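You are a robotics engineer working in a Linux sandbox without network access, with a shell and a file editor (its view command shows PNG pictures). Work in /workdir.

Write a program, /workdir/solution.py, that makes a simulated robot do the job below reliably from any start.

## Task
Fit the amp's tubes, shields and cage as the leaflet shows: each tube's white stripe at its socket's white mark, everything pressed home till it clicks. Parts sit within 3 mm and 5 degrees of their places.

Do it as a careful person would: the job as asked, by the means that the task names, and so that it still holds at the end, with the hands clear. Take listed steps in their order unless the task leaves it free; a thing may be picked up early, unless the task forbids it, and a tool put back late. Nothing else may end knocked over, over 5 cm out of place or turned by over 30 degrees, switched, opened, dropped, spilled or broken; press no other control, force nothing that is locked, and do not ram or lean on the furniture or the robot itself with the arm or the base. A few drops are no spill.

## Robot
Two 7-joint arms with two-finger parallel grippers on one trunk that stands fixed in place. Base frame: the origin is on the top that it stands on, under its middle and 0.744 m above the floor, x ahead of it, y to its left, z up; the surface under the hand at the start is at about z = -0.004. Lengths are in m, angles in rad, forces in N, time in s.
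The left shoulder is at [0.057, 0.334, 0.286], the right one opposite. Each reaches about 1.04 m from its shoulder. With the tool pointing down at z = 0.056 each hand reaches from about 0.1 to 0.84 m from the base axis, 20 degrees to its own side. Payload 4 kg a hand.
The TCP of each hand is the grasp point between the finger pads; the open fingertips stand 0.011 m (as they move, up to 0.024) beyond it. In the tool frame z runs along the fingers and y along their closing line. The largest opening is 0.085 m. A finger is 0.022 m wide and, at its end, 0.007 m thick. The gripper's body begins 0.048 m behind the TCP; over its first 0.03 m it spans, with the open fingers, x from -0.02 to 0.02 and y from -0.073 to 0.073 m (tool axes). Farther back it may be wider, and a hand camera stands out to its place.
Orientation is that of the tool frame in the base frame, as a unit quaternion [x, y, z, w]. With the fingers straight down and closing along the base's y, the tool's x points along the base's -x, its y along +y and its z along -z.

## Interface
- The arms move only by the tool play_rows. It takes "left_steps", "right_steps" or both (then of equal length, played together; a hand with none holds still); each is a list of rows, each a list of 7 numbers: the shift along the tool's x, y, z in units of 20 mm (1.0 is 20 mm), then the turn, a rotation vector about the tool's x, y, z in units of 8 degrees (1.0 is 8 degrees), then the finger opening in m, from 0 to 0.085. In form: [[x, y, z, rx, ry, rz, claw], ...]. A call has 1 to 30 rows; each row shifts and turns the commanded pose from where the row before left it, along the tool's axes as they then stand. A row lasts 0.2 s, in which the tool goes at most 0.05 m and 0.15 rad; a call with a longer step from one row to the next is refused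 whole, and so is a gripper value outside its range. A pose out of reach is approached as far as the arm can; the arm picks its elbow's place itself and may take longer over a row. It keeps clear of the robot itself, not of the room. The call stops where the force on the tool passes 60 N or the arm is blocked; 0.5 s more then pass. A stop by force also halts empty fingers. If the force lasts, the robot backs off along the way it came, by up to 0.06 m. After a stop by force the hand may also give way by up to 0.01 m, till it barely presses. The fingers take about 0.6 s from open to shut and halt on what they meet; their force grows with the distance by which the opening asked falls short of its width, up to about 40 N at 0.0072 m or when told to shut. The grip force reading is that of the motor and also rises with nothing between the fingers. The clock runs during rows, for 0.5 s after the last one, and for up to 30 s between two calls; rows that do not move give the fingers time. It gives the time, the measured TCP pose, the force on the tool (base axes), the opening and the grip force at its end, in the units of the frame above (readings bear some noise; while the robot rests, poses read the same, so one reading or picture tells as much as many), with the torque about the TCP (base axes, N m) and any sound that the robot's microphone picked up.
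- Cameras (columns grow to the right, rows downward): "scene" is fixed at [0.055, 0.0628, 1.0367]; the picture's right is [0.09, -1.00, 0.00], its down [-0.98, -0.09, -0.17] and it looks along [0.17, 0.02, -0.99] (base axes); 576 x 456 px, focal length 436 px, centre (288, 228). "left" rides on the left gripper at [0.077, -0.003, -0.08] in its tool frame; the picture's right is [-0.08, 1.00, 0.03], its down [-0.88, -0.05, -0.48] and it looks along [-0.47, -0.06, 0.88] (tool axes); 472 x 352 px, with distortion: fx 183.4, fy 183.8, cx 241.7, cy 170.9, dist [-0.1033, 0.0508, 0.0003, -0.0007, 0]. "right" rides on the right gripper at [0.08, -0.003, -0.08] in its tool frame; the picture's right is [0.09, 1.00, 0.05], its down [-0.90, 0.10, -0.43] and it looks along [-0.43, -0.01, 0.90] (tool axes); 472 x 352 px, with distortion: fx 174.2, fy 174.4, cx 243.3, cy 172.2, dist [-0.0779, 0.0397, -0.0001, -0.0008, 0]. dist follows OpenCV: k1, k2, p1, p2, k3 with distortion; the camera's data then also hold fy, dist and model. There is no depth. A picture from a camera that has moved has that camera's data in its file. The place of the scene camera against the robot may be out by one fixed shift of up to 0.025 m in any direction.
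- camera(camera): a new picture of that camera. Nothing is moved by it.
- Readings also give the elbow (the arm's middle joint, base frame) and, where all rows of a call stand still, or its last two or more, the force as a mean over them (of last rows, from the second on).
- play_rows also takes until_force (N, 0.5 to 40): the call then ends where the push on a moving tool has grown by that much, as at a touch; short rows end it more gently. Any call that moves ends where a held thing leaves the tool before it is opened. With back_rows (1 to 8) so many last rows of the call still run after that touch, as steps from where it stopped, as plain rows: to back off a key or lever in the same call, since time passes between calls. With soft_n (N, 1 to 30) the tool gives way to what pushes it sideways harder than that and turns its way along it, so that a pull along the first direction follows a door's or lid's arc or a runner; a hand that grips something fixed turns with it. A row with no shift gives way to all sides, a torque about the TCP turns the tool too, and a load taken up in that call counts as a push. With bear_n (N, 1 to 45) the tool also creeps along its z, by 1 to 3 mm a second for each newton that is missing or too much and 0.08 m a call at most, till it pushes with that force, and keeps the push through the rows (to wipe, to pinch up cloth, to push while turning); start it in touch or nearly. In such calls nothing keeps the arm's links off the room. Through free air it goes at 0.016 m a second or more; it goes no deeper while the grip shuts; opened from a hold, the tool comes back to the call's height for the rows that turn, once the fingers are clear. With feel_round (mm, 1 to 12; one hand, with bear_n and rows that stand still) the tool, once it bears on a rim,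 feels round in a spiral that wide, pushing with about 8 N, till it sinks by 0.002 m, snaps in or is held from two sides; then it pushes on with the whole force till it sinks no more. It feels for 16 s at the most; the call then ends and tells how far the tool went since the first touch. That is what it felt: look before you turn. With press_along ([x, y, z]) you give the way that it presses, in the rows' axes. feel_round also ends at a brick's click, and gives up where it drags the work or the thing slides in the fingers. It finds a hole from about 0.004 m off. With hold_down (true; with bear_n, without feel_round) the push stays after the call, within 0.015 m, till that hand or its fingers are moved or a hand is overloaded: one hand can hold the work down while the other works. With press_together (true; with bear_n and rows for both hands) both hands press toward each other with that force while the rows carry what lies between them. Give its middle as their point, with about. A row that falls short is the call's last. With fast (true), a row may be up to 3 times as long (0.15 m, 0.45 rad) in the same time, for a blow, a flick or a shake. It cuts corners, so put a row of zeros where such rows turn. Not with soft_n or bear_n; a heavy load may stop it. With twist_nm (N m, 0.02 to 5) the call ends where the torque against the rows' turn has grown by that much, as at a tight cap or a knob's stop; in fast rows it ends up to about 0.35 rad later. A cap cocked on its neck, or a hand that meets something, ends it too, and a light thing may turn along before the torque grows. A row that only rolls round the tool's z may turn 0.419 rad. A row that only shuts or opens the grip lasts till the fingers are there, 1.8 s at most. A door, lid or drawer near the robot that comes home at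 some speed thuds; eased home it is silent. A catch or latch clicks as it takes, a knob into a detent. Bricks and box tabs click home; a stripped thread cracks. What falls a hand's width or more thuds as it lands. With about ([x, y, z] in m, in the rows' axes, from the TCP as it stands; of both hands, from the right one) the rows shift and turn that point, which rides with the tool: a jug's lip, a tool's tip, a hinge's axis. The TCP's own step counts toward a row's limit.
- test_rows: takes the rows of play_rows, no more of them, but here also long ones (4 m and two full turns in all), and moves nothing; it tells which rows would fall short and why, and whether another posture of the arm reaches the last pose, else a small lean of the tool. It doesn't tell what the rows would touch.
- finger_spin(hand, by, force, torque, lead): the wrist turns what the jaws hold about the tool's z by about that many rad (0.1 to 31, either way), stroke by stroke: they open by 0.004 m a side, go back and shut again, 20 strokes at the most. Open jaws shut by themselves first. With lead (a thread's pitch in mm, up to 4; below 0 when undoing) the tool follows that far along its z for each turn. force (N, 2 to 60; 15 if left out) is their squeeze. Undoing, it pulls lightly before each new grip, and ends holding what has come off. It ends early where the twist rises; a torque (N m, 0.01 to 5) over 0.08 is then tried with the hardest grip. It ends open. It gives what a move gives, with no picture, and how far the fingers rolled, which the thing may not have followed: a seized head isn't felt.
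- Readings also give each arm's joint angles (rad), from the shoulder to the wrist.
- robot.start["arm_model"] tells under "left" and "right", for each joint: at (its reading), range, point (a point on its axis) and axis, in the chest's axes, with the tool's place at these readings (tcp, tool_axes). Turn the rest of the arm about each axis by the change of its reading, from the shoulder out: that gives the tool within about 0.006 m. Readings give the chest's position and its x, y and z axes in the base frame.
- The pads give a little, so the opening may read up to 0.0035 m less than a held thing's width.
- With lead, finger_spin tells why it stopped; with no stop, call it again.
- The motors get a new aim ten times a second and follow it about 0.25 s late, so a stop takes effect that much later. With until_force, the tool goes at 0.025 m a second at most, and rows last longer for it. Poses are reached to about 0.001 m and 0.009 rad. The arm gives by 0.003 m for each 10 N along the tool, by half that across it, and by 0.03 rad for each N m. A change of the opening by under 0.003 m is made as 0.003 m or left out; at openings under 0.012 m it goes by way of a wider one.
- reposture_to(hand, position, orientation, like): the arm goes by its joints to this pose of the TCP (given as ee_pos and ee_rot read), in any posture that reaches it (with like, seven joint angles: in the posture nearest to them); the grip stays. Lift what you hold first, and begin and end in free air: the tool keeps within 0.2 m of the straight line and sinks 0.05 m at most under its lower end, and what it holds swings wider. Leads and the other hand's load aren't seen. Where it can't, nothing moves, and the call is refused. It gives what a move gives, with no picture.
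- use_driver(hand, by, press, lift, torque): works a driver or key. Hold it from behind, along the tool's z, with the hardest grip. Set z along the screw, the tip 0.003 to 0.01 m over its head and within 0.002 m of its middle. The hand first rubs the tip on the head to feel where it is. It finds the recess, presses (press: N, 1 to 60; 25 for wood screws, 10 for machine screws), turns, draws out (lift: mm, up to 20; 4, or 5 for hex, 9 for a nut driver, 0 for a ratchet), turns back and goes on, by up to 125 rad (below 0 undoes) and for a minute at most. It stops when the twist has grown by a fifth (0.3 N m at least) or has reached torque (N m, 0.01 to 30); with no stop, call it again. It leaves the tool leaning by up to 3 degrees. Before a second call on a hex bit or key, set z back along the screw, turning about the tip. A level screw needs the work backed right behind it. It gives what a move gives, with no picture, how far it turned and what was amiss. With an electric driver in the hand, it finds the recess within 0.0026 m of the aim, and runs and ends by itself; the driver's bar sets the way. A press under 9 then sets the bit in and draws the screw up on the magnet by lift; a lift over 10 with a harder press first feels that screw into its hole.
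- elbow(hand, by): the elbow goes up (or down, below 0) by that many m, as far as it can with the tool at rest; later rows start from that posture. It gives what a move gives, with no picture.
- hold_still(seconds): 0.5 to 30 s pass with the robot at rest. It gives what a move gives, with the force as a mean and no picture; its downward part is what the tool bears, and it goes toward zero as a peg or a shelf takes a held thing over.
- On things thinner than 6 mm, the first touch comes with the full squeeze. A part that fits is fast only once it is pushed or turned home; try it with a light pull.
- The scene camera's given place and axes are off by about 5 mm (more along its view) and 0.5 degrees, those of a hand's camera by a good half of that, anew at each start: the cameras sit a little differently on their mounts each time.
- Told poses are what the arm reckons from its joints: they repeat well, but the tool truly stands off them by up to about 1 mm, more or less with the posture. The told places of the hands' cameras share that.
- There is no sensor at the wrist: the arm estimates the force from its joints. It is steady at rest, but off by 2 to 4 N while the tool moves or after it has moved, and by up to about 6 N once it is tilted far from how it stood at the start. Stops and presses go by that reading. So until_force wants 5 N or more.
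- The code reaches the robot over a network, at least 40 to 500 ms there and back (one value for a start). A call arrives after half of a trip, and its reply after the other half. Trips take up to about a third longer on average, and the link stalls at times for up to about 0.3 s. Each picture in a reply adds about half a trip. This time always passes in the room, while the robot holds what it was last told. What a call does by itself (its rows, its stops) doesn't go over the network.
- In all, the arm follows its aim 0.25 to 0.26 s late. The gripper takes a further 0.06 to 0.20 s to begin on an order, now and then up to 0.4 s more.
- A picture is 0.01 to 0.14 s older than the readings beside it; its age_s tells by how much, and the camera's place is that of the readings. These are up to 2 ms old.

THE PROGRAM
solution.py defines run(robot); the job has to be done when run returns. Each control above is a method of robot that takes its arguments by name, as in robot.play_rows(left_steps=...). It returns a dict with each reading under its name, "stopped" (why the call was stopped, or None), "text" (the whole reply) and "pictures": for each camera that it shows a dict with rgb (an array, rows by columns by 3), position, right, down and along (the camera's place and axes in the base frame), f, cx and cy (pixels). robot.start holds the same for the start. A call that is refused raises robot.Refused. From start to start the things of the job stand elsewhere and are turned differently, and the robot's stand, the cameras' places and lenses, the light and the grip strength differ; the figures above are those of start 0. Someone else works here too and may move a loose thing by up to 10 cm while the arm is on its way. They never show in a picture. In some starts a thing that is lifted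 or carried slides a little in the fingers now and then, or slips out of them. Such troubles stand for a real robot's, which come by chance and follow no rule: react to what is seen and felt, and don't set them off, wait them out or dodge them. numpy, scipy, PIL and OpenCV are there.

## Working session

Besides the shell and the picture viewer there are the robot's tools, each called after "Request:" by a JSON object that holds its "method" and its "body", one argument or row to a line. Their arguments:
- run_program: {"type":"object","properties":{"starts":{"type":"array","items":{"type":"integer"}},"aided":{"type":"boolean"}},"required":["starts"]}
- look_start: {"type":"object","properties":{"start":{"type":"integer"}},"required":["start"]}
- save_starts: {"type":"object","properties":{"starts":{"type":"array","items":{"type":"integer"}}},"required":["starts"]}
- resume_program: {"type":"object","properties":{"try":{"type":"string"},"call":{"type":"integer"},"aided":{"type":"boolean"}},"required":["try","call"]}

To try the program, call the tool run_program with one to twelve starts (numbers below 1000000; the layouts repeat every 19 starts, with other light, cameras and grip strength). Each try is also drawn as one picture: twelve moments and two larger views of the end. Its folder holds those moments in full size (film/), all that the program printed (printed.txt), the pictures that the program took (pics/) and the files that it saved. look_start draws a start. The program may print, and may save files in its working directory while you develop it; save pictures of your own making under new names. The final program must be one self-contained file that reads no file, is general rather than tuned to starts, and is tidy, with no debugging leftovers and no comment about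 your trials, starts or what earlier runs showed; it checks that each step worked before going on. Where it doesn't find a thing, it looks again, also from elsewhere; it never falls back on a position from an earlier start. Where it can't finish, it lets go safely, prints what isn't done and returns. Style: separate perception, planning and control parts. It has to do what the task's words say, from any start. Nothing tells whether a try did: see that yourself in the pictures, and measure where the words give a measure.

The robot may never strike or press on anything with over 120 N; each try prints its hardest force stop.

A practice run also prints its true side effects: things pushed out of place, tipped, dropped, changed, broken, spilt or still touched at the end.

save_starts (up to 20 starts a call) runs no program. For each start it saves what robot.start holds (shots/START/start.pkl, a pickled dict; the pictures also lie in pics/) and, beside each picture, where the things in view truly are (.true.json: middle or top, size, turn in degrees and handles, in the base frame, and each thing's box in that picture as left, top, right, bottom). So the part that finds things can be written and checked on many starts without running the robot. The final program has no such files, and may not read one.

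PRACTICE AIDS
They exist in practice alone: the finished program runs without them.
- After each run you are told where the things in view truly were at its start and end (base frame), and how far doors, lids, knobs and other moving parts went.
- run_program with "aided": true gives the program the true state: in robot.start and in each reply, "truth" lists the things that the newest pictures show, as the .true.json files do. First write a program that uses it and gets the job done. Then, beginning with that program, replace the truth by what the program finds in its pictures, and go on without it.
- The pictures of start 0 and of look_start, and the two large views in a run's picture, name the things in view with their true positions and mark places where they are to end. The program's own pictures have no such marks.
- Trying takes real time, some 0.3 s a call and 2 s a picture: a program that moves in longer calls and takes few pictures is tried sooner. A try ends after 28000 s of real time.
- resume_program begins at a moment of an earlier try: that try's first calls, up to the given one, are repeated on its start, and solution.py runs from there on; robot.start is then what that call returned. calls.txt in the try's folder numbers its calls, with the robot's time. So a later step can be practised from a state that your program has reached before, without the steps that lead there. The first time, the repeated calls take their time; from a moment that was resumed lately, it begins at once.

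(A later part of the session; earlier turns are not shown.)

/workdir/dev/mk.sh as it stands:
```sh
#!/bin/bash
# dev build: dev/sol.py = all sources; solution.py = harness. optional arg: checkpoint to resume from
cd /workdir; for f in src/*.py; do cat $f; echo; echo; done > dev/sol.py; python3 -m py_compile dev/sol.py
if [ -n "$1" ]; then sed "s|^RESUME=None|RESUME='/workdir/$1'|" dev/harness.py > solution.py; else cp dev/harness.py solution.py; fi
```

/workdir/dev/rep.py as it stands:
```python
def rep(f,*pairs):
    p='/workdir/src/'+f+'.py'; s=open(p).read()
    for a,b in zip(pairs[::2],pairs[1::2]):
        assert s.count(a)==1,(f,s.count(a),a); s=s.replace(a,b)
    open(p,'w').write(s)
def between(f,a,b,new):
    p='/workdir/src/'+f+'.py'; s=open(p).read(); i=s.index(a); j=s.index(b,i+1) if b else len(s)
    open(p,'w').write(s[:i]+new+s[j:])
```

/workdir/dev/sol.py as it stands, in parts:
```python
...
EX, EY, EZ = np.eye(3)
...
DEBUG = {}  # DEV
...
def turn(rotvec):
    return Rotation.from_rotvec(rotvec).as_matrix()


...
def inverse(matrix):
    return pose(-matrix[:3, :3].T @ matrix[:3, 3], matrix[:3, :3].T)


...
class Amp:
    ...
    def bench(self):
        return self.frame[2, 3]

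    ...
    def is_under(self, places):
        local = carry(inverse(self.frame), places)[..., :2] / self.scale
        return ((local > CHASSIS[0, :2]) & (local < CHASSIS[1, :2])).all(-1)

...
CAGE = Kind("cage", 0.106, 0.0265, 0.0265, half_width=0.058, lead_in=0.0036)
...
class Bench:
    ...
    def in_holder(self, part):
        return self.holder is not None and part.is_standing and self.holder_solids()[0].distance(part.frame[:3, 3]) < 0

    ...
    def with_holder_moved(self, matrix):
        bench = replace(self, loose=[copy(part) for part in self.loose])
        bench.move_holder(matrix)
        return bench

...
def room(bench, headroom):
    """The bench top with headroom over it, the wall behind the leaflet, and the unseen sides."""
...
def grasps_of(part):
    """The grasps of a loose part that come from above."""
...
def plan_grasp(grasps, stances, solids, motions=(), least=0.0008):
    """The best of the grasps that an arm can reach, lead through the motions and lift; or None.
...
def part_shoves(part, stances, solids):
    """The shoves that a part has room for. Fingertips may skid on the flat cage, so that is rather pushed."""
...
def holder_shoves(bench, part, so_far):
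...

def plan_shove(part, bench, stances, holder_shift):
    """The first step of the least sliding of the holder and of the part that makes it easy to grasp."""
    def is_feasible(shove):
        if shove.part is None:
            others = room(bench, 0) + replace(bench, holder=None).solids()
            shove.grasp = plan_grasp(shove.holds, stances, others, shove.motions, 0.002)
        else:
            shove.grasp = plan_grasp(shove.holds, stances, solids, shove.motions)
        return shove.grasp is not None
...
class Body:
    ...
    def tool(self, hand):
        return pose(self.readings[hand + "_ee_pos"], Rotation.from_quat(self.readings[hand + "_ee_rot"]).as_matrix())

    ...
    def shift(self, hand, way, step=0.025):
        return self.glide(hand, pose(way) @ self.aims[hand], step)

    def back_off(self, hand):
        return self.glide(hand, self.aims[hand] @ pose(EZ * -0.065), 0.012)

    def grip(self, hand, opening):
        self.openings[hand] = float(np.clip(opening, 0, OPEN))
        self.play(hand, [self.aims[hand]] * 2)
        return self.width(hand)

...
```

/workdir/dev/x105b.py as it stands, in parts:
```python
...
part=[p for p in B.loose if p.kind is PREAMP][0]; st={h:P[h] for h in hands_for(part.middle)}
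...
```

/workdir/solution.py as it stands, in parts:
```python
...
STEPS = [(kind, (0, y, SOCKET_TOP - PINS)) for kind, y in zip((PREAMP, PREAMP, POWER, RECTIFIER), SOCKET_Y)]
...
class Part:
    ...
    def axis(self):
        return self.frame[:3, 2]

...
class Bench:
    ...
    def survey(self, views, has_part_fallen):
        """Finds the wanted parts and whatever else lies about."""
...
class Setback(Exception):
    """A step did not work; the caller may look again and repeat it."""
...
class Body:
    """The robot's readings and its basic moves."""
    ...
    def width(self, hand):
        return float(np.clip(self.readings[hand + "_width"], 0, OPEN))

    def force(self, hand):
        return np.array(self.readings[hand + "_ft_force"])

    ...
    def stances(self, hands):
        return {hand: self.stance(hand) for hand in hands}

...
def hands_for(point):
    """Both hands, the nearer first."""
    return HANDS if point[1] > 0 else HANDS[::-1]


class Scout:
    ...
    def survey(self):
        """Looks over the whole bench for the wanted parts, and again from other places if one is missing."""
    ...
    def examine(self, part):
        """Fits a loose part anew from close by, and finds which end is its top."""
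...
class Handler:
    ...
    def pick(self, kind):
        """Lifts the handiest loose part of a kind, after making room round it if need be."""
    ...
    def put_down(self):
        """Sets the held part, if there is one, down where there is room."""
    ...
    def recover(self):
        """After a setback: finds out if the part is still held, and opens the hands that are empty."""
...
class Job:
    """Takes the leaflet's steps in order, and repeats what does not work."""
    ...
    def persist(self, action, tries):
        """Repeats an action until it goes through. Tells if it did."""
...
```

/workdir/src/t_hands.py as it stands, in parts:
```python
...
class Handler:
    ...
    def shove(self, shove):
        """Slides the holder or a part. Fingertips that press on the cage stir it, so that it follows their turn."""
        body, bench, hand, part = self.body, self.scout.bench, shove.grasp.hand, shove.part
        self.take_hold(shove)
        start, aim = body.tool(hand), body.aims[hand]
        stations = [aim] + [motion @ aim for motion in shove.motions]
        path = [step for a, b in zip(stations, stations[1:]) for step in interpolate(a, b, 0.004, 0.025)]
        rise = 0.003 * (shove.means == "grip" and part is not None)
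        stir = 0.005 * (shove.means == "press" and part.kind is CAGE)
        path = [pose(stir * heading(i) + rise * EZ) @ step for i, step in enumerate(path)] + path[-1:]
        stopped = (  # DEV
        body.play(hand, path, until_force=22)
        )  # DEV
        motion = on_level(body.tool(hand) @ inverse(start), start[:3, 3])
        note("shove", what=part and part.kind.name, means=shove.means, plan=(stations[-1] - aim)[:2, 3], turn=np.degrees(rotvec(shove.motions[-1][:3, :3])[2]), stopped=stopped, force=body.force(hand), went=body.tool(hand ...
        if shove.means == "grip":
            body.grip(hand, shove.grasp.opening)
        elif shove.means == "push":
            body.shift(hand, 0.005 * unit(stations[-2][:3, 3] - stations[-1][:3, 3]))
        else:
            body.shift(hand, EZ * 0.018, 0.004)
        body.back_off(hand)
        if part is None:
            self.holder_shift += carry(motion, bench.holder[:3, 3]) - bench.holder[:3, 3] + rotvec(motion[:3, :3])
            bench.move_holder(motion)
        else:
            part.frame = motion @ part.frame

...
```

```bash
cd /workdir && cat src/s_scout.py
```

```text
# ======================================================================================
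# Control: looking about
# ======================================================================================

# Where along the row of sockets to look, from which azimuth and elevation, and the camera's rolls.
CALIBRATION_VIEWS = [(0.03, 115, 48, range(0, 360, 30)), (0.06, 180, 62, range(0, 360, 30)),
                     (-0.06, 180, 62, range(0, 360, 30)), (0.02, 180, 80, (0, 15, -15)),
                     (0, 180, 85, (90, 75, 105)), (-0.02, 180, 80, (180, 165, 195))]


def overhead(distance):
    """Camera offsets: straight above if the arm gets there, else leaning."""
    return [distance * EZ, (distance + 0.04) * EZ] + [
        distance * bearing(azimuth, np.radians(elevation)) / np.sin(np.radians(elevation))
        for elevation in (70, 50) for azimuth in angles_to(360, 90)]


def aslant(distance, azimuth, elevation):
    """Camera offsets near a bearing, which is given in degrees."""
    return [(distance + more) * bearing(np.radians(azimuth + aside), np.radians(elevation + higher))
            for more, higher in ((0, 0), (0.03, 12)) for aside in (0, 25, -25)]


def azimuth_of(way):
    return np.degrees(np.arctan2(way[1], way[0]))


def hands_for(point):
    """Both hands, the nearer first."""
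    return HANDS if point[1] > 0 else HANDS[::-1]


class Scout:
    """Takes the hands about the bench, and keeps what their cameras have found."""

    def __init__(self, body):
        self.body, self.bench = body, None
        self.is_surveyed = self.is_amp_in_doubt = self.has_part_fallen = False

    def solids(self, without=None, headroom=0.04):
        return unknown_room() if self.bench is None else room(self.bench, headroom) + self.bench.solids(without)

    def travel(self, hand, tool, posture):
        self.body.travel(hand, tool, posture, self.solids())

    def aim_camera(self, hand, target, offsets, headroom=0.04, rolls=range(0, 360, 30), partner_balls=None):
        """Points a hand's camera at a target from one of the offsets. Tells if the hand got to any."""
        solids = self.solids(headroom=headroom)
        mover = self.body.mover(hand, solids, partner_balls)
        for tool, posture in mover.viewpoints(np.asarray(target, float), offsets, rolls)[:3]:
            with suppress(NoWay):
                self.body.travel(hand, tool, posture, solids)
                return True
        return False

    def look(self, hand, *aim):
        """A list with the picture from an aimed camera, empty if it can't be aimed so."""
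        return [self.body.picture(hand)] if self.aim_camera(hand, *aim) else []

    def park(self, hand, tries=4):
        """Takes a hand up and to its side; where it finds no way there, it first edges into the open."""
        body, place = self.body, np.array([0.38, 0.4 if hand == "left" else -0.4, 0.36])
        if np.linalg.norm(body.tool(hand)[:3, 3] - place) < 0.01:
            return
        mover = body.mover(hand, self.solids())
        tools = [pose(place, DOWN) @ spin(angle) for angle in angles_to(360, 90)]
        for (posture, _), tool in sorted(((reachable(mover, [tool]), tool) for tool in tools), key=lambda o: o[0][1]):
            if posture is not None:
                with suppress(NoWay):
                    return self.travel(hand, tool, posture)
        way_out = pose(body.mover(hand, self.solids()).way_out())
        note("wayout", hand=hand, way=way_out[:3, 3], q=body.posture(hand))  # DEV
        if not tries or body.glide(hand, way_out @ body.aims[hand], 0.005, until_force=12):
            raise NoWay(f"the {hand} arm can't get out of the way")
        self.park(hand, tries - 1)

    def find_amp(self):
        """Finds the amp and the leaflet, and calibrates the hand cameras on the sockets."""
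        self.bench, views, amp = None, [], None
        for hand in HANDS:
            self.park(hand)
        for hand, y in (("left", 0.0), ("left", 0.15), ("right", -0.15), ("right", 0.0)):
            self.park(other(hand))
            views += self.look(hand, (0.4, y, 0.05) + self.body.variation(0.03), aslant(0.42, 180, 75))
            if views and (amp := spot_amp(views[-1])) is not None:
                break
        else:
            raise Setback("the amp is not in sight")
        for hand, side in zip(HANDS, (1, -1)):
            self.park(other(hand))
            for y, azimuth in ((0.05, 180), (0.22, 170)):
                target = amp.point([0.2, side * y, 0.1]) + self.body.variation(0.03)
                views += self.look(hand, target, aslant(0.42, side * azimuth, 55))
        if (leaflet := find_leaflet(views, amp)) is None:
            raise Setback("the leaflet is not in sight")
        self.bench, close = Bench(amp, leaflet), []
        for hand, side in (("right", -1), ("left", 1)):
            self.park(other(hand))
            for y, azimuth, elevation, rolls in CALIBRATION_VIEWS:
                offsets = [distance * bearing(np.radians(side * azimuth), np.radians(elevation))
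                           for distance in (0.17, 0.195, 0.22)]
                close += self.look(hand, amp.point([0, side * y, SOCKET_TOP]), offsets, 0.105, rolls)
        if (amp := calibrate(close, amp, self.body.mounts)) is None:
            raise Setback("the sockets are not seen well enough")
        self.bench = Bench(amp, find_leaflet(views, amp) or leaflet)
        note("amp", amp=amp, leaflet=self.bench.leaflet, views=views + close, mounts=self.body.mounts, support=DEBUG["leaflet"])  # DEV

    def survey(self):
        """Looks over the whole bench for the wanted parts, and again from other places if one is missing."""
        bench, wanted, views = self.bench, self.bench.wanted(), []
        for shift in (0.0, 0.065):
            places = grid(np.arange(0.13, 0.6, 0.13) - shift, np.arange(-0.35, 0.43, 0.14) - shift, [bench.amp.bench])
            places += EY * bench.amp.frame[1, 3] / 2 + self.body.variation(0.03)
            places = [place for place in places if bench.leaflet.distance(place + 0.05 * EZ) > 0]
            for hand in HANDS:
                self.park(other(hand))
                for place in sorted((p for p in places if hands_for(p)[0] == hand), key=lambda p: abs(p[1])):
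                    views += self.look(hand, place, overhead(0.26), 0.115)
            bench.locate_holder(views)
            if bench.holder is not None and wanted[0].is_tube:
                views += self.look_at_holder()
            bench.survey(views, self.has_part_fallen)
            note("survey", bench=bench, views=views, wanted=wanted, found=[(p.kind.name, round(p.score, 2), p.middle) for p in bench.loose])  # DEV
            if sum(part.score > FOUND for part in bench.loose) == len(wanted):
                break
        self.is_surveyed = True

    def look_at_holder(self):
        holder, views = self.bench.holder, []
        hand = hands_for(holder[:3, 3])[0]
        self.park(other(hand))
        for azimuth, x in ((90, 0.05), (90, -0.05), (-90, 0)):
            offsets = aslant(0.25, azimuth_of(holder[:3, 0]) + azimuth, 48)
            views += self.look(hand, carry(holder, [x, 0, 0.05]), offsets, 0.115)
        return views

    def examine(self, part):
        """Fits a loose part anew from close by, and finds which end is its top."""
        bench, views = self.bench, []
        distance = 0.21 if part.kind is CAGE else 0.17
        azimuths = azimuth_of(part.axis) + np.array((0, 180, 90) if part.kind is SHIELD else (45, 165, 285))
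        for hand in hands_for(part.middle):
            self.park(other(hand))
            for offsets in [overhead(distance)] + [aslant(distance, azimuth, 52) for azimuth in azimuths]:
                views += self.look(hand, part.middle + self.body.variation(0.015), offsets)
            if len(views) > 2:
                break
        found = refine(part, views, bench.screens(part))
        note("examine", part=part, found=found, views=views, screens=bench.screens(part), score=found.score, shift=found.middle - part.middle, ends=None if part.kind.is_tube else DEBUG.get("ends"))  # DEV
        rivals = [refine(Part(kind, part.scale, part.frame), views, bench.screens(part)).score
                  for kind in TUBES if part.kind.is_tube and kind is not part.kind]
        if found.score < max(rivals + [FOUND]):
            bench.mistaken.append(part)
            raise Setback(f"the {part.kind.name} is not where it was expected")
        part.frame, part.score = found.frame, found.score
        bench.refit_near(part, views)

    def confirm(self, part, hand):
        """A last look before a hand closes in, since someone may have moved the part."""
        views = [self.body.picture(hand)]
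        seen = fit_part(part, [slide(0.002 * way) for way in (EX, EY)], views)
        note("confirm", part=part, found=seen, views=views, score=seen.score, like=likeness(seen, views), shift=seen.middle - part.middle)  # DEV
        if seen.score + 0.25 * np.sqrt(likeness(seen, views)) < 0.3:
            raise Setback(f"the {part.kind.name} has moved")

    def look_at_load(self, hand, part, partner_balls):
        """Views of the part in the other hand, from two places on this hand's side."""
        distance, views = {CAGE: 0.23, SHIELD: 0.19}.get(part.kind, 0.18), []
        for azimuths in ((60, 70, 80), (120, 110, 100)):
            offsets = [(distance + more) * bearing(*np.radians([azimuth if hand == "left" else -azimuth, elevation]))
                       for azimuth, more, elevation in grid(azimuths, (0, 0.04), (35, 20))]
            if self.aim_camera(hand, part.point(EZ * part.kind.anchor), offsets, partner_balls=partner_balls):
                views.append(self.body.picture(hand))
        return views

    def look_at_seat(self, hand, seat):
        """Views of a seat from the amp's front and from above. They also show if the amp has shifted."""
        bench, views = self.bench, []
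        target = seat.point(EZ * 0.03) + self.body.variation(0.02)
        for aside in (-30, 30):
            offsets = aslant(0.24 if seat.kind is CAGE else 0.18, azimuth_of(-bench.amp.frame[:3, 0]) + aside, 48)
            views += self.look(hand, target, offsets)
        views += self.look(hand, bench.amp.point([0, 0, SOCKET_TOP]), overhead(0.25))
        if not bench.follow_amp(views):
            raise Setback("the amp is not where it was")
        self.is_amp_in_doubt = False
        return views
```

```bash
cd /workdir && cat dev/x105b.py; cat dev/t_fall.py; cat dev/rep.py; cat dev/util.py | head -60
```

```text
exec(open('/workdir/dev/t_pick.py').read().split('def one(n)')[0])
j=mk(105); sc=j.scout; B=sc.bench; P={h:parked(j,h) for h in HANDS}
for p in B.loose+B.seated: p.kind=[k for k in TUBES+(SHIELD,CAGE) if k.name==p.kind.name][0]
part=[p for p in B.loose if p.kind is PREAMP][0]; st={h:P[h] for h in hands_for(part.middle)}
solids=sc.solids(part,0); cam=P['left'].camera
print('grasp',plan_grasp(grasps_of(part),st,solids))
H=list(straddling_holds(part)); c=clear_grasps(H,solids,cam); print('holds',len(c),[round(g.cost,1) for g in c[:8]])
for name,ss in (('no holder',room(B,0)+replace(B,holder=None).solids(part)),('no seated',room(B,0)+replace(B,seated=[]).solids(part))):
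    print(name,len(clear_grasps(H,ss,cam)),len(clear_grasps(grasps_of(part),ss,cam)))
S=list(part_shoves(part,st,solids)); print(len(S),[np.round(1000*(carry(s.motions[-1],part.middle)-part.middle)[:2]).tolist()+[round(np.degrees(rotvec(s.motions[-1][:3,:3])[2]))] for s in S])
S2=list(holder_shoves(B,part,np.zeros(3))); print(len(S2))
t=time.time(); sh=plan_shove(part,B,st,np.zeros(3)); print(sh and [desc(s,B)[1] for s in DEBUG['shoves'][0]],sh and DEBUG['shoves'][1],time.time()-t)
exec(open('/workdir/dev/t_pick.py').read().split('def one(n)')[0])
def scene(seed):
    R=np.random.default_rng(seed); n=int(seed%19); j=mk(n); B=j.scout.bench; amp=B.amp
    k=int(R.choice([0,2,3,4,5,4,5,4,5,6,6])); 
    for kind,pl in STEPS[:k]:
        B.seated.append(Part(kind,amp.scale,pose(amp.point(pl),amp.frame[:3,:3])))
        c=[p for p in B.loose if p.kind is kind]
        if c: B.loose.remove(c[0])
    kind=STEPS[k][0]; c=[p for p in B.loose if p.kind is kind]
    if c: B.loose.remove(c[0])
    a=R.uniform(0,6.28); mode=R.choice(['lie']*3+(['up','down'] if not kind.is_tube else [])+(['side'] if kind is CAGE else []))
    axes={'lie':axes_from(heading(a),EZ),'up':turn(EZ*a),'down':turn(EZ*a)@turn(EX*np.pi),'side':axes_from(heading(a),np.cross(heading(a),EZ))}[mode]
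    sol=B.solids()+[j.body.stance(h).column() for h in HANDS]
    def gap(p):
        balls=rim_balls(p.solid()) if kind is CAGE else part_balls(p)-[0,0,0,.001]
        g=gap_to_solids(balls[None],sol)[0]
        if kind is CAGE: g=min(g,gap_to_solids((part_balls(p)-[0,0,0,.012])[None],sol)[0])
        else: g=min(g,gap_to_solids(np.column_stack([carry(p.frame,np.vstack([heading(angles_to(360,30))*p.radius+EZ*z for z in (0.012*kind.is_tube,p.length)])),np.zeros(24)])[None],sol)[0])
        return g
    while True:
        pl=np.array([R.uniform(.12,.4),R.uniform(-.3,.3),0]); p=resting(kind,amp,pl,axes)
        if gap(p)>0 and not amp.is_under(pl): break
    d=heading(R.uniform(0,6.28))
    for s in range(int(R.uniform(0,.12 if kind is CAGE else .4)/.001)):
        q=p.moved(pose(d*.001))
        if gap(q)<0 or q.middle[0]<-.06 or abs(q.middle[1])>.5 or q.middle[0]>.65: break
        p=q
    B.loose.append(p); return j,p,mode
def one(seed):
    j,part,mode=scene(seed); sc=j.scout; hs=np.zeros(3); P={h:parked(j,h) for h in HANDS}
    s=f'{seed} {part.kind.name[:3]} {mode} {part.middle[:2]}'; idx=len(sc.bench.loose)-1; t0=time.time()
    st=lambda part:{h:P[h] for h in hands_for(part.middle)}
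    for it in range(4):
        part=sc.bench.loose[idx]
        g=plan_grasp(grasps_of(part),st(part),sc.solids(part, 0))
        s+=f' {g.cost:.1f}{g.hand[0]}' if g else ' none'
        if g and g.cost<2.5+.4*it: break
        sh=plan_shove(part,sc.bench,st(part),hs)
        if not sh: s+=' noshove'; break
        d,txt=desc(sh,sc.bench); s+=f" [{txt}]"
        if sh.part: part.frame=sh.motions[-1]@part.frame
        else: sc.bench=sc.bench.with_holder_moved(sh.motions[-1]); hs+=d
    if not g: return s+f' FAIL {time.time()-t0:.0f}s'
    h=g.hand
    if Mover(replace(P[h],width=g.opening),P[other(h)],sc.solids()).route(g.posture) is None: s+=' NOROUTE FAIL'
    sc.bench.loose.remove(part)
    held=part.moved(inverse(g.tool)); q=Mover(P[h],P[other(h)],[]).follow(g.posture,[g.tool,pose(EZ*.07)@g.tool],-1)
    G=replace(P[h],posture=q,width=g.width,load=part_balls(held))
    if not is_top_hold(held):
        f=partial(plan_handovers,held,G,P[other(h)],sc.bench)
        if next(chain(f((.07,-.07)),f((0,))),None) is None: s+=' NOMEET FAIL'
    return s+f' {time.time()-t0:.0f}s'
if __name__=='__main__':
  a=list(map(int,sys.argv[1:]))
  with Pool(2) as PP:
    for s in PP.imap(one,range(*a) if len(a)==2 else a): print(s,flush=True)
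def rep(f,*pairs):
    p='/workdir/src/'+f+'.py'; s=open(p).read()
    for a,b in zip(pairs[::2],pairs[1::2]):
        assert s.count(a)==1,(f,s.count(a),a); s=s.replace(a,b)
    open(p,'w').write(s)
def between(f,a,b,new):
    p='/workdir/src/'+f+'.py'; s=open(p).read(); i=s.index(a); j=s.index(b,i+1) if b else len(s)
    open(p,'w').write(s[:i]+new+s[j:])
import os; os.environ["OMP_NUM_THREADS"]=os.environ["OPENBLAS_NUM_THREADS"]="1"
import sys, json, glob, pickle, os
for f in sorted(glob.glob('/workdir/src/*.py')):
    exec(compile(open(f).read(),f,'exec'),globals())
np.set_printoptions(precision=4,suppress=True,linewidth=170)
def load(p):
    d=json.load(open(p[:-4]+'.json')); d['rgb']=cv2.imread(p)[:,:,::-1]
    return View(d,p.split('_')[-1][:-4])
def tri(obs):
    A=np.zeros((3,3));b=np.zeros(3)
    for v,px in obs:
        r=v.rays([px])[0]; M=np.eye(3)-np.outer(r,r); A+=M; b+=M@v.eye
    return np.linalg.solve(A,b)
def save(n,im): cv2.imwrite(f'/workdir/v/{n}.png',np.clip(im,0,255).astype(np.uint8)[...,::-1] if im.ndim==3 else np.clip(im,0,255).astype(np.uint8))
def tile(ims,cols):
    ims=[np.dstack([i]*3) if i.ndim==2 else i for i in ims]
    h=max(i.shape[0] for i in ims); w=max(i.shape[1] for i in ims)
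    ims=[np.pad(i,((0,h-i.shape[0]),(0,w-i.shape[1]),(0,0))) for i in ims]
    while len(ims)%cols: ims.append(np.zeros_like(ims[0]))
    return np.vstack([np.hstack(ims[i:i+cols]) for i in range(0,len(ims),cols)])
DATA=sorted(glob.glob('/workdir/runs/009_*/views.pkl')+glob.glob('/workdir/runs/01[01]_*/views.pkl'),key=lambda p:int(p.split('start')[1].split('/')[0]))
def mkview(d):
    v=View.__new__(View); v.__dict__.update({k:x for k,x in d.items() if k in('camera','tools','blockers','rgb','told','mount','focal','centre','dist')}); v.drift=0; return v
def num(p): return int(p.split('start')[1].split('/')[0])
def data(p):
    if isinstance(p,int): p=[q for q in DATA if num(q)==p][0]
    T,out=pickle.load(open(p,'rb'))
    return T,[(t,mkview(d)) for t,d in out]
def label(im,t): im=np.ascontiguousarray(np.clip(im,0,255).astype(np.uint8)); cv2.putText(im,str(t),(2,12),0,.42,(255,255,0),1); return im
def cdata(n):
    T,vs=data(n); f,s,m=pickle.load(open('/workdir/dev/cal.pkl','rb'))[n]
    for t,v in vs: v.mount=m[v.camera]
    return T,vs,Amp(f,s)
NUMS=[num(p) for p in DATA]
KN={'preamp tube':PREAMP,'power tube':POWER,'rectifier tube':RECTIFIER,'tube shield':SHIELD,'tube cage':CAGE}
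def draw(v,pts,centre,r,size=300,col=(0,255,0)):
    px=v.project(np.asarray(centre,float)); k=size/2/r
    M=np.array([[k,0,size/2-px[0]*k],[0,k,size/2-px[1]*k]])
    im=cv2.warpAffine(np.clip(v.tone*110,0,255).astype(np.uint8),M,(size,size),flags=cv2.INTER_CUBIC)
    for q in v.project(np.reshape(pts,(-1,3))):
        x,y=np.rint(M@[*q,1]).astype(int)
        if 0<=x<size and 0<=y<size: im[y,x]=col
    return im
def drawpart(v,p,size=300,zoom=.75):
    return draw(v,carry(p.frame,part_outline(p,carry(inverse(p.frame),v.eye))),p.middle,v.focal[0]*p.length*zoom*(1.3 if p.kind is CAGE else 1)/np.linalg.norm(v.eye-p.middle),size)
WANT=[PREAMP,PREAMP,POWER,RECTIFIER,SHIELD,SHIELD,CAGE]
def true_leaflet(T):
    t=T['leaflet'][0]; k=t['size'][0]/.412; L=pose([*t['centre'][:2],t['foot_top_z'][0]])@spin(np.radians(t['yaw']+90))
    return block(L@pose([-.095*k,0,0],turn(EY*.524)),(-.002,-.208*k,0),(.16,.208*k,.305*k))
def drawplan(plan,parts,solids=(),k=1):
    im=cv2.resize(np.clip(plan.tone*110,0,255).astype(np.uint8)[::-1,::-1],None,fx=k,fy=k,interpolation=cv2.INTER_CUBIC)
    px=lambda p:tuple(np.rint((((plan.sheet[-1,-1]-p)/plan.STEP)[[1,0]]+.5)*k-.5).astype(int).tolist())
    for p in parts:
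        cv2.line(im,px(p.frame[:3,3]),px(p.frame[:3,3]+p.axis*p.length),(0,255,0)); cv2.circle(im,px(p.frame[:3,3]),2,(0,255,0))
        cv2.putText(im,f'{p.kind.name[:3]}{p.score*100:.0f}',px(p.middle),0,.35,(255,255,0))
    for s in solids:
        c=carry(s.frame,heading(np.arange(0,6.3,.3))*s.half[0]) if s.is_round else carry(s.frame,np.array([(1,1,0),(1,-1,0),(-1,-1,0),(-1,1,0)])*s.half)
        cv2.polylines(im,[np.array([px(q) for q in c])],True,(0,255,255))
    return im
import types
```

```bash
cd /workdir && sed -n 1,175p src/p_grasp.py
```

```text
# ======================================================================================
# Planning: grasps, handovers and seats
# ======================================================================================

OPEN, EMPTY = 0.085, 0.0008
TOP_GRIP = 0.028
CAGE_WALL = 0.003


@dataclass
class Grasp:
    """A tool pose with the jaws' opening before they shut and the width that they should then hold."""
    tool: np.ndarray
    opening: float
    width: float
    cost: float = 0.0
    hand: str = None
    posture: np.ndarray = None

    @property
    def approach(self):
        return self.tool @ pose(EZ * -0.07)

    @property
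    def backhand(self):
        """From 0 to 1: how far the wrist has to go behind the robot's mast, where ways are narrow."""
        return ramp(carry(self.tool, EZ * -0.38)[0], 0.03, -0.05)

    def moved(self, matrix):
        return replace(self, tool=matrix @ self.tool)


def is_top_hold(part):
    """Whether a part, given in the tool frame, is held by its top."""
    return part.axis[2] < -0.85 and part.middle[2] > PADS[2]


def jaws_at(tips, forward, closing, width):
    """Both tool poses that put the middle between the fingertips at a point."""
    tool = pose(tips - forward * fingertip(width), axes_from(forward, np.cross(closing, forward)))
    return tool, tool @ spin(np.pi)


def top_grasps(part, rolls):
    width = 2 * part.kind.top_radius * part.scale
    tips = carry(part.frame, EZ * (part.length - TOP_GRIP))
    for roll in [0.0] if part.kind is CAGE else rolls:
        for tool in jaws_at(tips, -part.axis, part.frame[:3, :3] @ heading(roll), width):
            for play, cost in ((0.022, 0), (0.01, 0.6)):
                yield Grasp(tool, width + play, width, cost)


def side_grasps(part):
    """Grasps across a round part that leave its top free for the other hand."""
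    down = axes_from(part.axis, -EZ)[:, 0]
    highest = part.length - TOP_GRIP - 0.016
    rolls = (0, 12, -12, 24, -24, 36, -36) if part.is_lying else range(-180, 180, 20)
    for height, roll, pitch, depth in grid((0.017, 0.0225, 0.029, 0.046), rolls,
                                           (-15, 0, 15, 30, 45, 60), (0.01, 0.007, 0.0045)):
        if height * part.scale > highest:
            continue
        width = 2 * part.scale * (part.kind.radius if height < 0.04 else part.kind.top_radius)
        across = turn(part.axis * np.radians(roll)) @ down
        forward = np.cos(np.radians(pitch)) * across + np.sin(np.radians(pitch)) * part.axis
        cost = part.is_lying * abs(roll) / 30 + abs(pitch - 5) / 40 + 20 * abs(height - 0.0225) + 250 * (0.01 - depth)
        for tool in jaws_at(part.point(EZ * height) + depth * forward, forward, np.cross(across, part.axis), width):
            camera_in_way = 0.7 * (tool[:3, 0] @ part.axis > 0)
            for play, tight in ((0.018, 0), (0.009, 0.4), (0.004, 1.2)):
                yield Grasp(tool, width + play, width, cost + camera_in_way + tight)


def wall_grasps(cage):
    """Pinches of a wall at the cage's open end, the inner finger passing under the next wall's edge."""
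    half = cage.corners[1]
    for up, side in ((EX, EY), (-EX, EY), (EY, EX), (-EY, EX)):
        for sign, pitch in grid((-1, 1), np.radians((35, 45, 60, 90))):
            forward, under = np.sin(pitch) * EZ - np.cos(pitch) * up, -np.cos(pitch) * EZ - np.sin(pitch) * up
            corner = up * (half - CAGE_WALL) + sign * side * (half - CAGE_WALL / 2)
            tips = corner + 0.0145 * under + 0.029 * cage.scale * forward
            for tool in jaws_at(tips, forward, side, CAGE_WALL):
                cost = abs(pitch - 0.8) + 0.3 * (tool[:3, 0] @ under < 0)
                yield Grasp(cage.frame @ tool, 0.022, CAGE_WALL, cost)


def grasps_of(part):
    """The grasps of a loose part that come from above."""
    if part.is_standing:
        grasps = top_grasps(part, FLATS[FLATS < np.pi])
    else:
        grasps = wall_grasps(part) if part.kind is CAGE else side_grasps(part)
    return [grasp for grasp in grasps if grasp.tool[2, 2] < -0.45]


def shunning(grasps, tried):
    """The grasps, with a surcharge on those that are much like one already tried."""
    return [replace(grasp, cost=grasp.cost + sum(np.linalg.norm((grasp.tool - old.tool) * [1, 1, 1, 15]) < 0.4
                                                 for old in tried)) for grasp in grasps]


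def clear_grasps(grasps, solids, camera, motions=(), least=0.0008):
    """The grasps for which the hand has room, also through the motions; the best first."""
    groups, clear = {}, []
    for grasp in grasps:
        groups.setdefault(grasp.opening, []).append(grasp)
    for opening, group in groups.items():
        tools, balls = np.array([grasp.tool for grasp in group]), hand_balls(opening, camera[:3, 3])
        stages = [tools @ pose(EZ * -back) for back in (-0.001, 0.015, 0.04, 0.07)] + [m @ tools for m in motions]
        gaps = np.full(len(tools), 0.01)
        for stage in stages:
            if (left := gaps > least).any():
                gaps[left] = np.minimum(gaps[left], gap_to_solids(place_balls(stage[left], balls), solids, 0.01))
        clear += [replace(grasp, cost=grasp.cost + 500 * max(0.0035 - gap, 0) + 3 * grasp.backhand)
                  for grasp, gap in zip(group, gaps) if gap > least]
    return sorted(clear, key=lambda grasp: grasp.cost)


def reachable(mover, tools, tries=3):
    """The best posture for the first tool pose from which the arm can follow the others, and its effort."""
    postures, efforts = mover.options(tools[0])
    for posture, effort in list(zip(postures, efforts))[:tries]:
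        if len(tools) == 1 or mover.follow(posture, tools[1:]) is not None:
            return posture, effort
    return None, np.inf


def plan_grasp(grasps, stances, solids, motions=(), least=0.0008):
    """The best of the grasps that an arm can reach, lead through the motions and lift; or None.

    Earlier stances are preferred. The other arm is taken to be out of the way.
    """
    best, tried = None, set()
    for rank, (hand, stance) in enumerate(stances.items()):
        clear = clear_grasps(grasps, solids + [s.column() for s in stances.values()], stance.camera, motions, least)
        if not clear:
            break
        mover = Mover(stance, stances[other(hand)], solids, NO_BALLS)
        for grasp in clear:
            if best is not None and grasp.cost + 0.7 * rank > best.cost - 0.3:
                break
            key = (hand, *np.round(grasp.tool[:3, :3], 2).ravel(), *np.round(grasp.tool[:3, 3] / 0.04))
            if key not in tried:
                tried.add(key)
                path = [grasp.approach, grasp.tool] + [motion @ grasp.tool for motion in motions]
                posture, effort = reachable(mover, path + [pose(EZ * 0.07) @ path[-1]])
                cost = grasp.cost + 0.7 * rank + 0.1 * effort
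                if posture is not None and (best is None or cost < best.cost):
                    best = replace(grasp, cost=cost, hand=hand, posture=posture)
    return best


def part_balls(part):
    """Balls that cover a part."""
    if part.kind is CAGE:
        centres, radius = part.point(grid([0], np.linspace(-0.042, 0.042, 4), np.linspace(0.016, 0.09, 4))), 0.033
    else:
        centres, radius = part.point(grid([0], [0], np.linspace(0.01, part.kind.length - 0.01, 5))), part.radius + 0.002
    return np.column_stack([centres, np.full(len(centres), radius)])


def base_grasps(tube):
    """Grasps from above across a tube's base, with the pads on flats."""
    width, ways = 2 * tube.radius, heading(FLATS) @ tube.frame[:3, :3].T
    for across in sorted(ways, key=lambda way: way[2])[:5:2]:
        tips = tube.point(EZ * tube.kind.anchor) + 0.01 * across
        for tool in jaws_at(tips, across, np.cross(across, tube.axis), width):
            yield Grasp(tool, width + 0.018, width, float(tool[:3, 0] @ tube.axis > 0))


def receiving_grasps(part, giver_tool):
    """Grasps of a held part's top, or of its base if the top is taken.

    Jaws that cross the giver's straighten the part and come first.
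    """
    if is_top_hold(part.moved(inverse(giver_tool))):
        return list(base_grasps(part))
```

```bash
cd /workdir && cp -r src /tmp/src_041 && cp -r src dev/src_041 && python3 - <<'E'
exec(open('dev/rep.py').read())
rep('t_hands','''            body.shift(hand, EZ * 0.018, 0.004)
        body.back_off(hand)''','''            body.shift(hand, EZ * 0.007, 0.004)
            body.grip(hand, shove.grasp.opening + 0.008)
            body.shift(hand, EZ * 0.012, 0.004)
        body.back_off(hand)''',
'''        """Slides the holder or a part. Fingertips that press on the cage stir it, so that it follows their turn."""''',
'''        """Slides the holder or a part.

        Fingertips that press on the cage stir it, so that it follows their turn. They spread before they rise,
        since a round part may have wedged between them.
        """''')
E
time python3 dev/x105b.py; cat dev/t_pick.py | head -50
```

```text
grasp None
holds 125 [np.float64(1.2), np.float64(1.2), np.float64(1.4), np.float64(1.4), np.float64(1.4), np.float64(1.4), np.float64(1.6), np.float64(1.6)]
no holder 128 0
no seated 125 0
16 [[-29.0, 8.0, 0], [-14.0, 4.0, 0], [-12.0, 9.0, 0], [-7.0, 13.0, 0], [-7.0, 13.0, 30], [-2.0, 15.0, 0], [-2.0, 15.0, 30], [4.0, 14.0, 0], [4.0, 14.0, 30], [9.0, 12.0, 0], [13.0, 7.0, 0], [15.0, 2.0, 0], [18.0, 24.0, 0], [26.0, 15.0, 0], [26.0, 15.0, 30], [43.0, 25.0, 30]]
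5
None None 1.3477156162261963
exec(open('/workdir/dev/t_show.py').read().split('def one')[0])
def desc(sh,bench):
    c=sh.part.middle if sh.part else bench.holder[:3,3]; m=sh.motions[-1]; d=carry(m,c)-c+rotvec(m[:3,:3])
    return d,f"{sh.means if sh.part else 'H'}:{sh.grasp.hand[0]} {sh.grasp.cost:.1f} {d[0]*1e3:.0f},{d[1]*1e3:.0f},{np.degrees(d[2]):.0f}"
def one(n):
    j=mk(n); body=j.body; s=f'{n} '; hs=np.zeros(3); sc=j.scout; P={h:parked(j,h) for h in HANDS}
    st=lambda part:{h:P[h] for h in hands_for(part.middle)}
    for kind in WANT:
      for it in range(4):
        opts=[]
        for part in [p for p in sc.bench.loose if p.kind is kind]:
            g=plan_grasp(grasps_of(part),st(part),sc.solids(part, 0))
            opts.append((g.cost if g else 99,part,g))
        if not opts: break
        c,part,g=min(opts,key=lambda o:o[0]); 
        if c>1.5 or it: s+=f' {kind.name[:3]} '+(f'{c:.1f}{g.hand[0]}' if g else f'NONE')
        if c>2.5:
            t=time.time(); sh=plan_shove(part,sc.bench,st(part),hs)
            if sh:
                d,txt=desc(sh,sc.bench); s+=f" [{txt} {time.time()-t:.0f}s]"
                if sh.part: part.frame=sh.motions[-1]@part.frame
                else: sc.bench=sc.bench.with_holder_moved(sh.motions[-1]); hs+=d
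                continue
            s+=f' [FAIL {time.time()-t:.0f}s]'
        sc.bench.loose.remove(part)
        break
    return s
if __name__=='__main__':
  with Pool(2) as PP:
    for s in PP.imap(one,list(map(int,sys.argv[1:])) or NUMS): print(s,flush=True)
real	0m2.596s
user	0m2.489s
sys	0m0.088s
```

```bash
cd /workdir && python3 - <<'E'
exec(open('dev/rep.py').read())
between('q_shove','def plan_shove(',None,'''def shoved(part, bench, shoves):
    """Where the shoves leave a part, and the solids round it. Only the first of them may be the holder's."""
    after = bench.with_holder_moved(shoves[0].motions[-1]) if shoves and shoves[0].part is None else bench
    part = after.loose[bench.loose.index(part)]
    solids = room(after, 0) + after.solids(part)
    if shoves and shoves[-1].part is not None:
        part = shoves[-1].part.moved(shoves[-1].motions[-1])
    return part, solids


def plan_shove(part, bench, stances, holder_shift):
    """The first step of the least sliding of the holder and of the part that makes it easy to grasp.

    The part is slid twice only where once won't do.
    """
    def is_feasible(shove):
        if shove.part is None:
            others = room(bench, 0) + replace(bench, holder=None).solids()
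            shove.grasp = plan_grasp(shove.holds, stances, others, shove.motions, 0.002)
        else:
            shove.grasp = plan_grasp(shove.holds, stances, solids, shove.motions)
        return shove.grasp is not None

    easy = [grasp.moved(inverse(part.frame)) for grasp in grasps_of(part)
            if grasp.cost < 1.7 and grasp.opening > grasp.width + 0.015]
    easy = list({tuple(grasp.tool[:3, :3].round(2).ravel()): grasp
                 for grasp in sorted(easy, key=lambda grasp: -grasp.cost)}.values())
    is_loose = part.is_lying or not (bench.in_holder(part) or bench.amp.is_under(part.middle))
    beginnings = [[]] + [[shove] for shove in holder_shoves(bench, part, holder_shift)]
    for slides in (1, 2):
        queue, spent = beginnings, []
        while queue and len(spent) < 2500:
            shoves = queue.pop(np.argmin([sum(shove.cost for shove in shoves) for shoves in queue]))
            moved, solids = shoved(part, bench, shoves)
            if sum(shove.part is not None for shove in shoves) == slides:
                spent.append(shoves)
            elif is_loose and not (shoves and part.kind is CAGE):
                queue += [shoves + [shove] for shove in part_shoves(moved, stances, solids)]
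            then = shoves and plan_grasp([grasp.moved(moved.frame) for grasp in easy], stances, solids, least=0.0025)
            if then and then.cost < 2.9 and all(map(is_feasible, shoves)):
                DEBUG["shoves"] = shoves, len(spent)  # DEV
                return shoves[0]
        beginnings = spent[::len(spent) // 60 + 1]
    return None
''')
E
time python3 dev/x105b.py; (time python3 dev/t_fall.py 0 400) > /tmp/fall.txt 2>&1; grep -c . /tmp/fall.txt; grep -E "FAIL|noshove|real|Error" /tmp/fall.txt
```

```text
grasp None
holds 125 [np.float64(1.2), np.float64(1.2), np.float64(1.4), np.float64(1.4), np.float64(1.4), np.float64(1.4), np.float64(1.6), np.float64(1.6)]
no holder 128 0
no seated 125 0
16 [[-29.0, 8.0, 0], [-14.0, 4.0, 0], [-12.0, 9.0, 0], [-7.0, 13.0, 0], [-7.0, 13.0, 30], [-2.0, 15.0, 0], [-2.0, 15.0, 30], [4.0, 14.0, 0], [4.0, 14.0, 30], [9.0, 12.0, 0], [13.0, 7.0, 0], [15.0, 2.0, 0], [18.0, 24.0, 0], [26.0, 15.0, 0], [26.0, 15.0, 30], [43.0, 25.0, 30]]
5
['press:r 2.2 -2,15,30', 'press:l 0.6 116,31,-30'] 262 10.514333486557007
403
263 cag lie [0.13 0.07] none [push:r 2.0 41,-44,0] 1.4l NOROUTE FAIL 5s
real	4m18.607s
real	0m11.675s
user	0m11.526s
sys	0m0.124s
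```

```bash
cd /workdir && sed -n '/^def plan_put_downs/,$p' src/p_grasp.py; sed -n '/^def resting_ways/,/^def plan_put_downs/p' src/p_grasp.py; grep -n "^def " src/p_grasp.py
```

```text
def plan_put_downs(held, bench, stance, partner):
    """Tool poses that rest a held part on a free spot, and the postures above them.

    A part held by its top is stood up, a tube in the holder; any other is laid down.
    If the hand is in the way of that, it leans more steeply and the part comes down on one end.
    """
    amp, level, home = bench.amp, axes_from(held.axis, -EZ), stance.arm.shoulder * [0, 0.7, 0] + 0.3 * EX
    for upright, lean in ((is_top_hold(held), 0), (False, 0.5), (False, 1)):
        in_holder = upright and held.kind.is_tube and bench.holder is not None
        spots = grid(np.arange(0.2, 0.5, 0.03), np.arange(-0.39, 0.4, 0.03), [amp.bench])
        spots = carry(bench.holder, amp.scale * HOLDER_HOLES) if in_holder else spots
        solids = replace(bench, holder=None if in_holder else bench.holder).solids()
        mover = Mover(stance, partner, solids + room(bench, -0.04))
        for spot, angle in product(sorted(spots, key=lambda spot: np.linalg.norm(spot - home)), angles_to(360, 45)):
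            axes = (turn(EZ * angle) if upright else axes_from(heading(angle), EZ)) @ level.T
            axes = turn(lean * np.cross(EZ, axes[:, 2])) @ axes
            tool = pose(spot + EZ * held.moved(pose(axes=axes)).half_height - axes @ held.middle, axes)
            if mover.hand_gaps(tool[None])[0] > 0.008:
                posture, _ = reachable(mover, [pose(EZ * 0.07) @ tool, tool])
                if posture is not None:
                    yield tool, posture
33:def is_top_hold(part):
38:def jaws_at(tips, forward, closing, width):
44:def top_grasps(part, rolls):
53:def side_grasps(part):
72:def wall_grasps(cage):
85:def grasps_of(part):
94:def shunning(grasps, tried):
100:def clear_grasps(grasps, solids, camera, motions=(), least=0.0008):
117:def reachable(mover, tools, tries=3):
126:def plan_grasp(grasps, stances, solids, motions=(), least=0.0008):
151:def part_balls(part):
160:def base_grasps(tube):
169:def receiving_grasps(part, giver_tool):
181:def plan_receipt(part, giver, taker, solids):
194:def plan_handovers(held, giver, taker, bench, swings):
224:def plan_showings(held, holder, watcher, solids, bench_height):
252:def plan_placing(held, frames, rise, mover):
265:def plan_put_downs(held, bench, stance, partner):
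```

```bash
cd /workdir && cat > dev/extra_w.py <<'E'
def work(j):
    R=np.random.default_rng(int(abs(j.body.cameras['left'][0,3])*1e7))
    j.persist(j.scout.find_amp,4); H=j.handler; b=j.body; sc=j.scout
    _pd=sol.plan_put_downs
    sol.plan_put_downs=lambda held,*a:(o for o in _pd(held,*a) if abs(held.moved(o[0]).axis[2])<0.95)
    kind=[sol.PREAMP,sol.PREAMP,sol.PREAMP,sol.POWER][R.integers(4)]
    sol.STEPS.sort(key=lambda s:s[0] is not kind)
    def lay():
        if not sc.is_surveyed: sc.survey()
        if any(p.kind is kind and p.is_lying for p in sc.bench.loose): return
        if H.held is None: H.pick(kind)
        H.put_down(); H.recover(); sc.has_part_fallen=True; sc.survey()
    j.persist(lay,4)
    _g=sol.Body.grip; out=[]; on=[0]
    def grip(b,hand,o):
        if on[0] and abs(o-b.openings[hand]-0.008)<1e-6: out.append(f"[w{1000*(b.width(hand)-b.openings[hand]):.1f} f{b.readings[hand+'_finger_force']:.0f} z{b.force(hand)[2]:.0f}")
        return _g(b,hand,o)
    sol.Body.grip=grip
    def once():
        if not sc.is_surveyed: sc.survey()
        c=[p for p in sc.bench.loose if p.kind is kind and p.is_lying]
        if not c: raise sol.Setback('none lying')
        part=c[0]; was=part.middle; sc.examine(part); out.append(f"e{1000*np.linalg.norm(part.middle-was):.0f}]")
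        st=b.stances(sol.hands_for(part.middle)); solids=sc.solids(part,0); S=list(sol.part_shoves(part,st,solids))
        for i in R.permutation(len(S))[:40]:
            s=S[i]; s.grasp=sol.plan_grasp([s.holds[k] for k in R.permutation(len(s.holds))[:60]],st,solids,s.motions)
            if s.grasp and s.cost<4:
                on[0]=1
                try: H.shove(s)
                finally: on[0]=0
                return
    for k in range(7): j.persist(once,2)
    print(kind.name,' '.join(out))
sol.Job.work=work
E
dev/mk.sh && sed -i -e '/^#EXTRA/r dev/extra_w.py' solution.py
```

```text
(no output)
```

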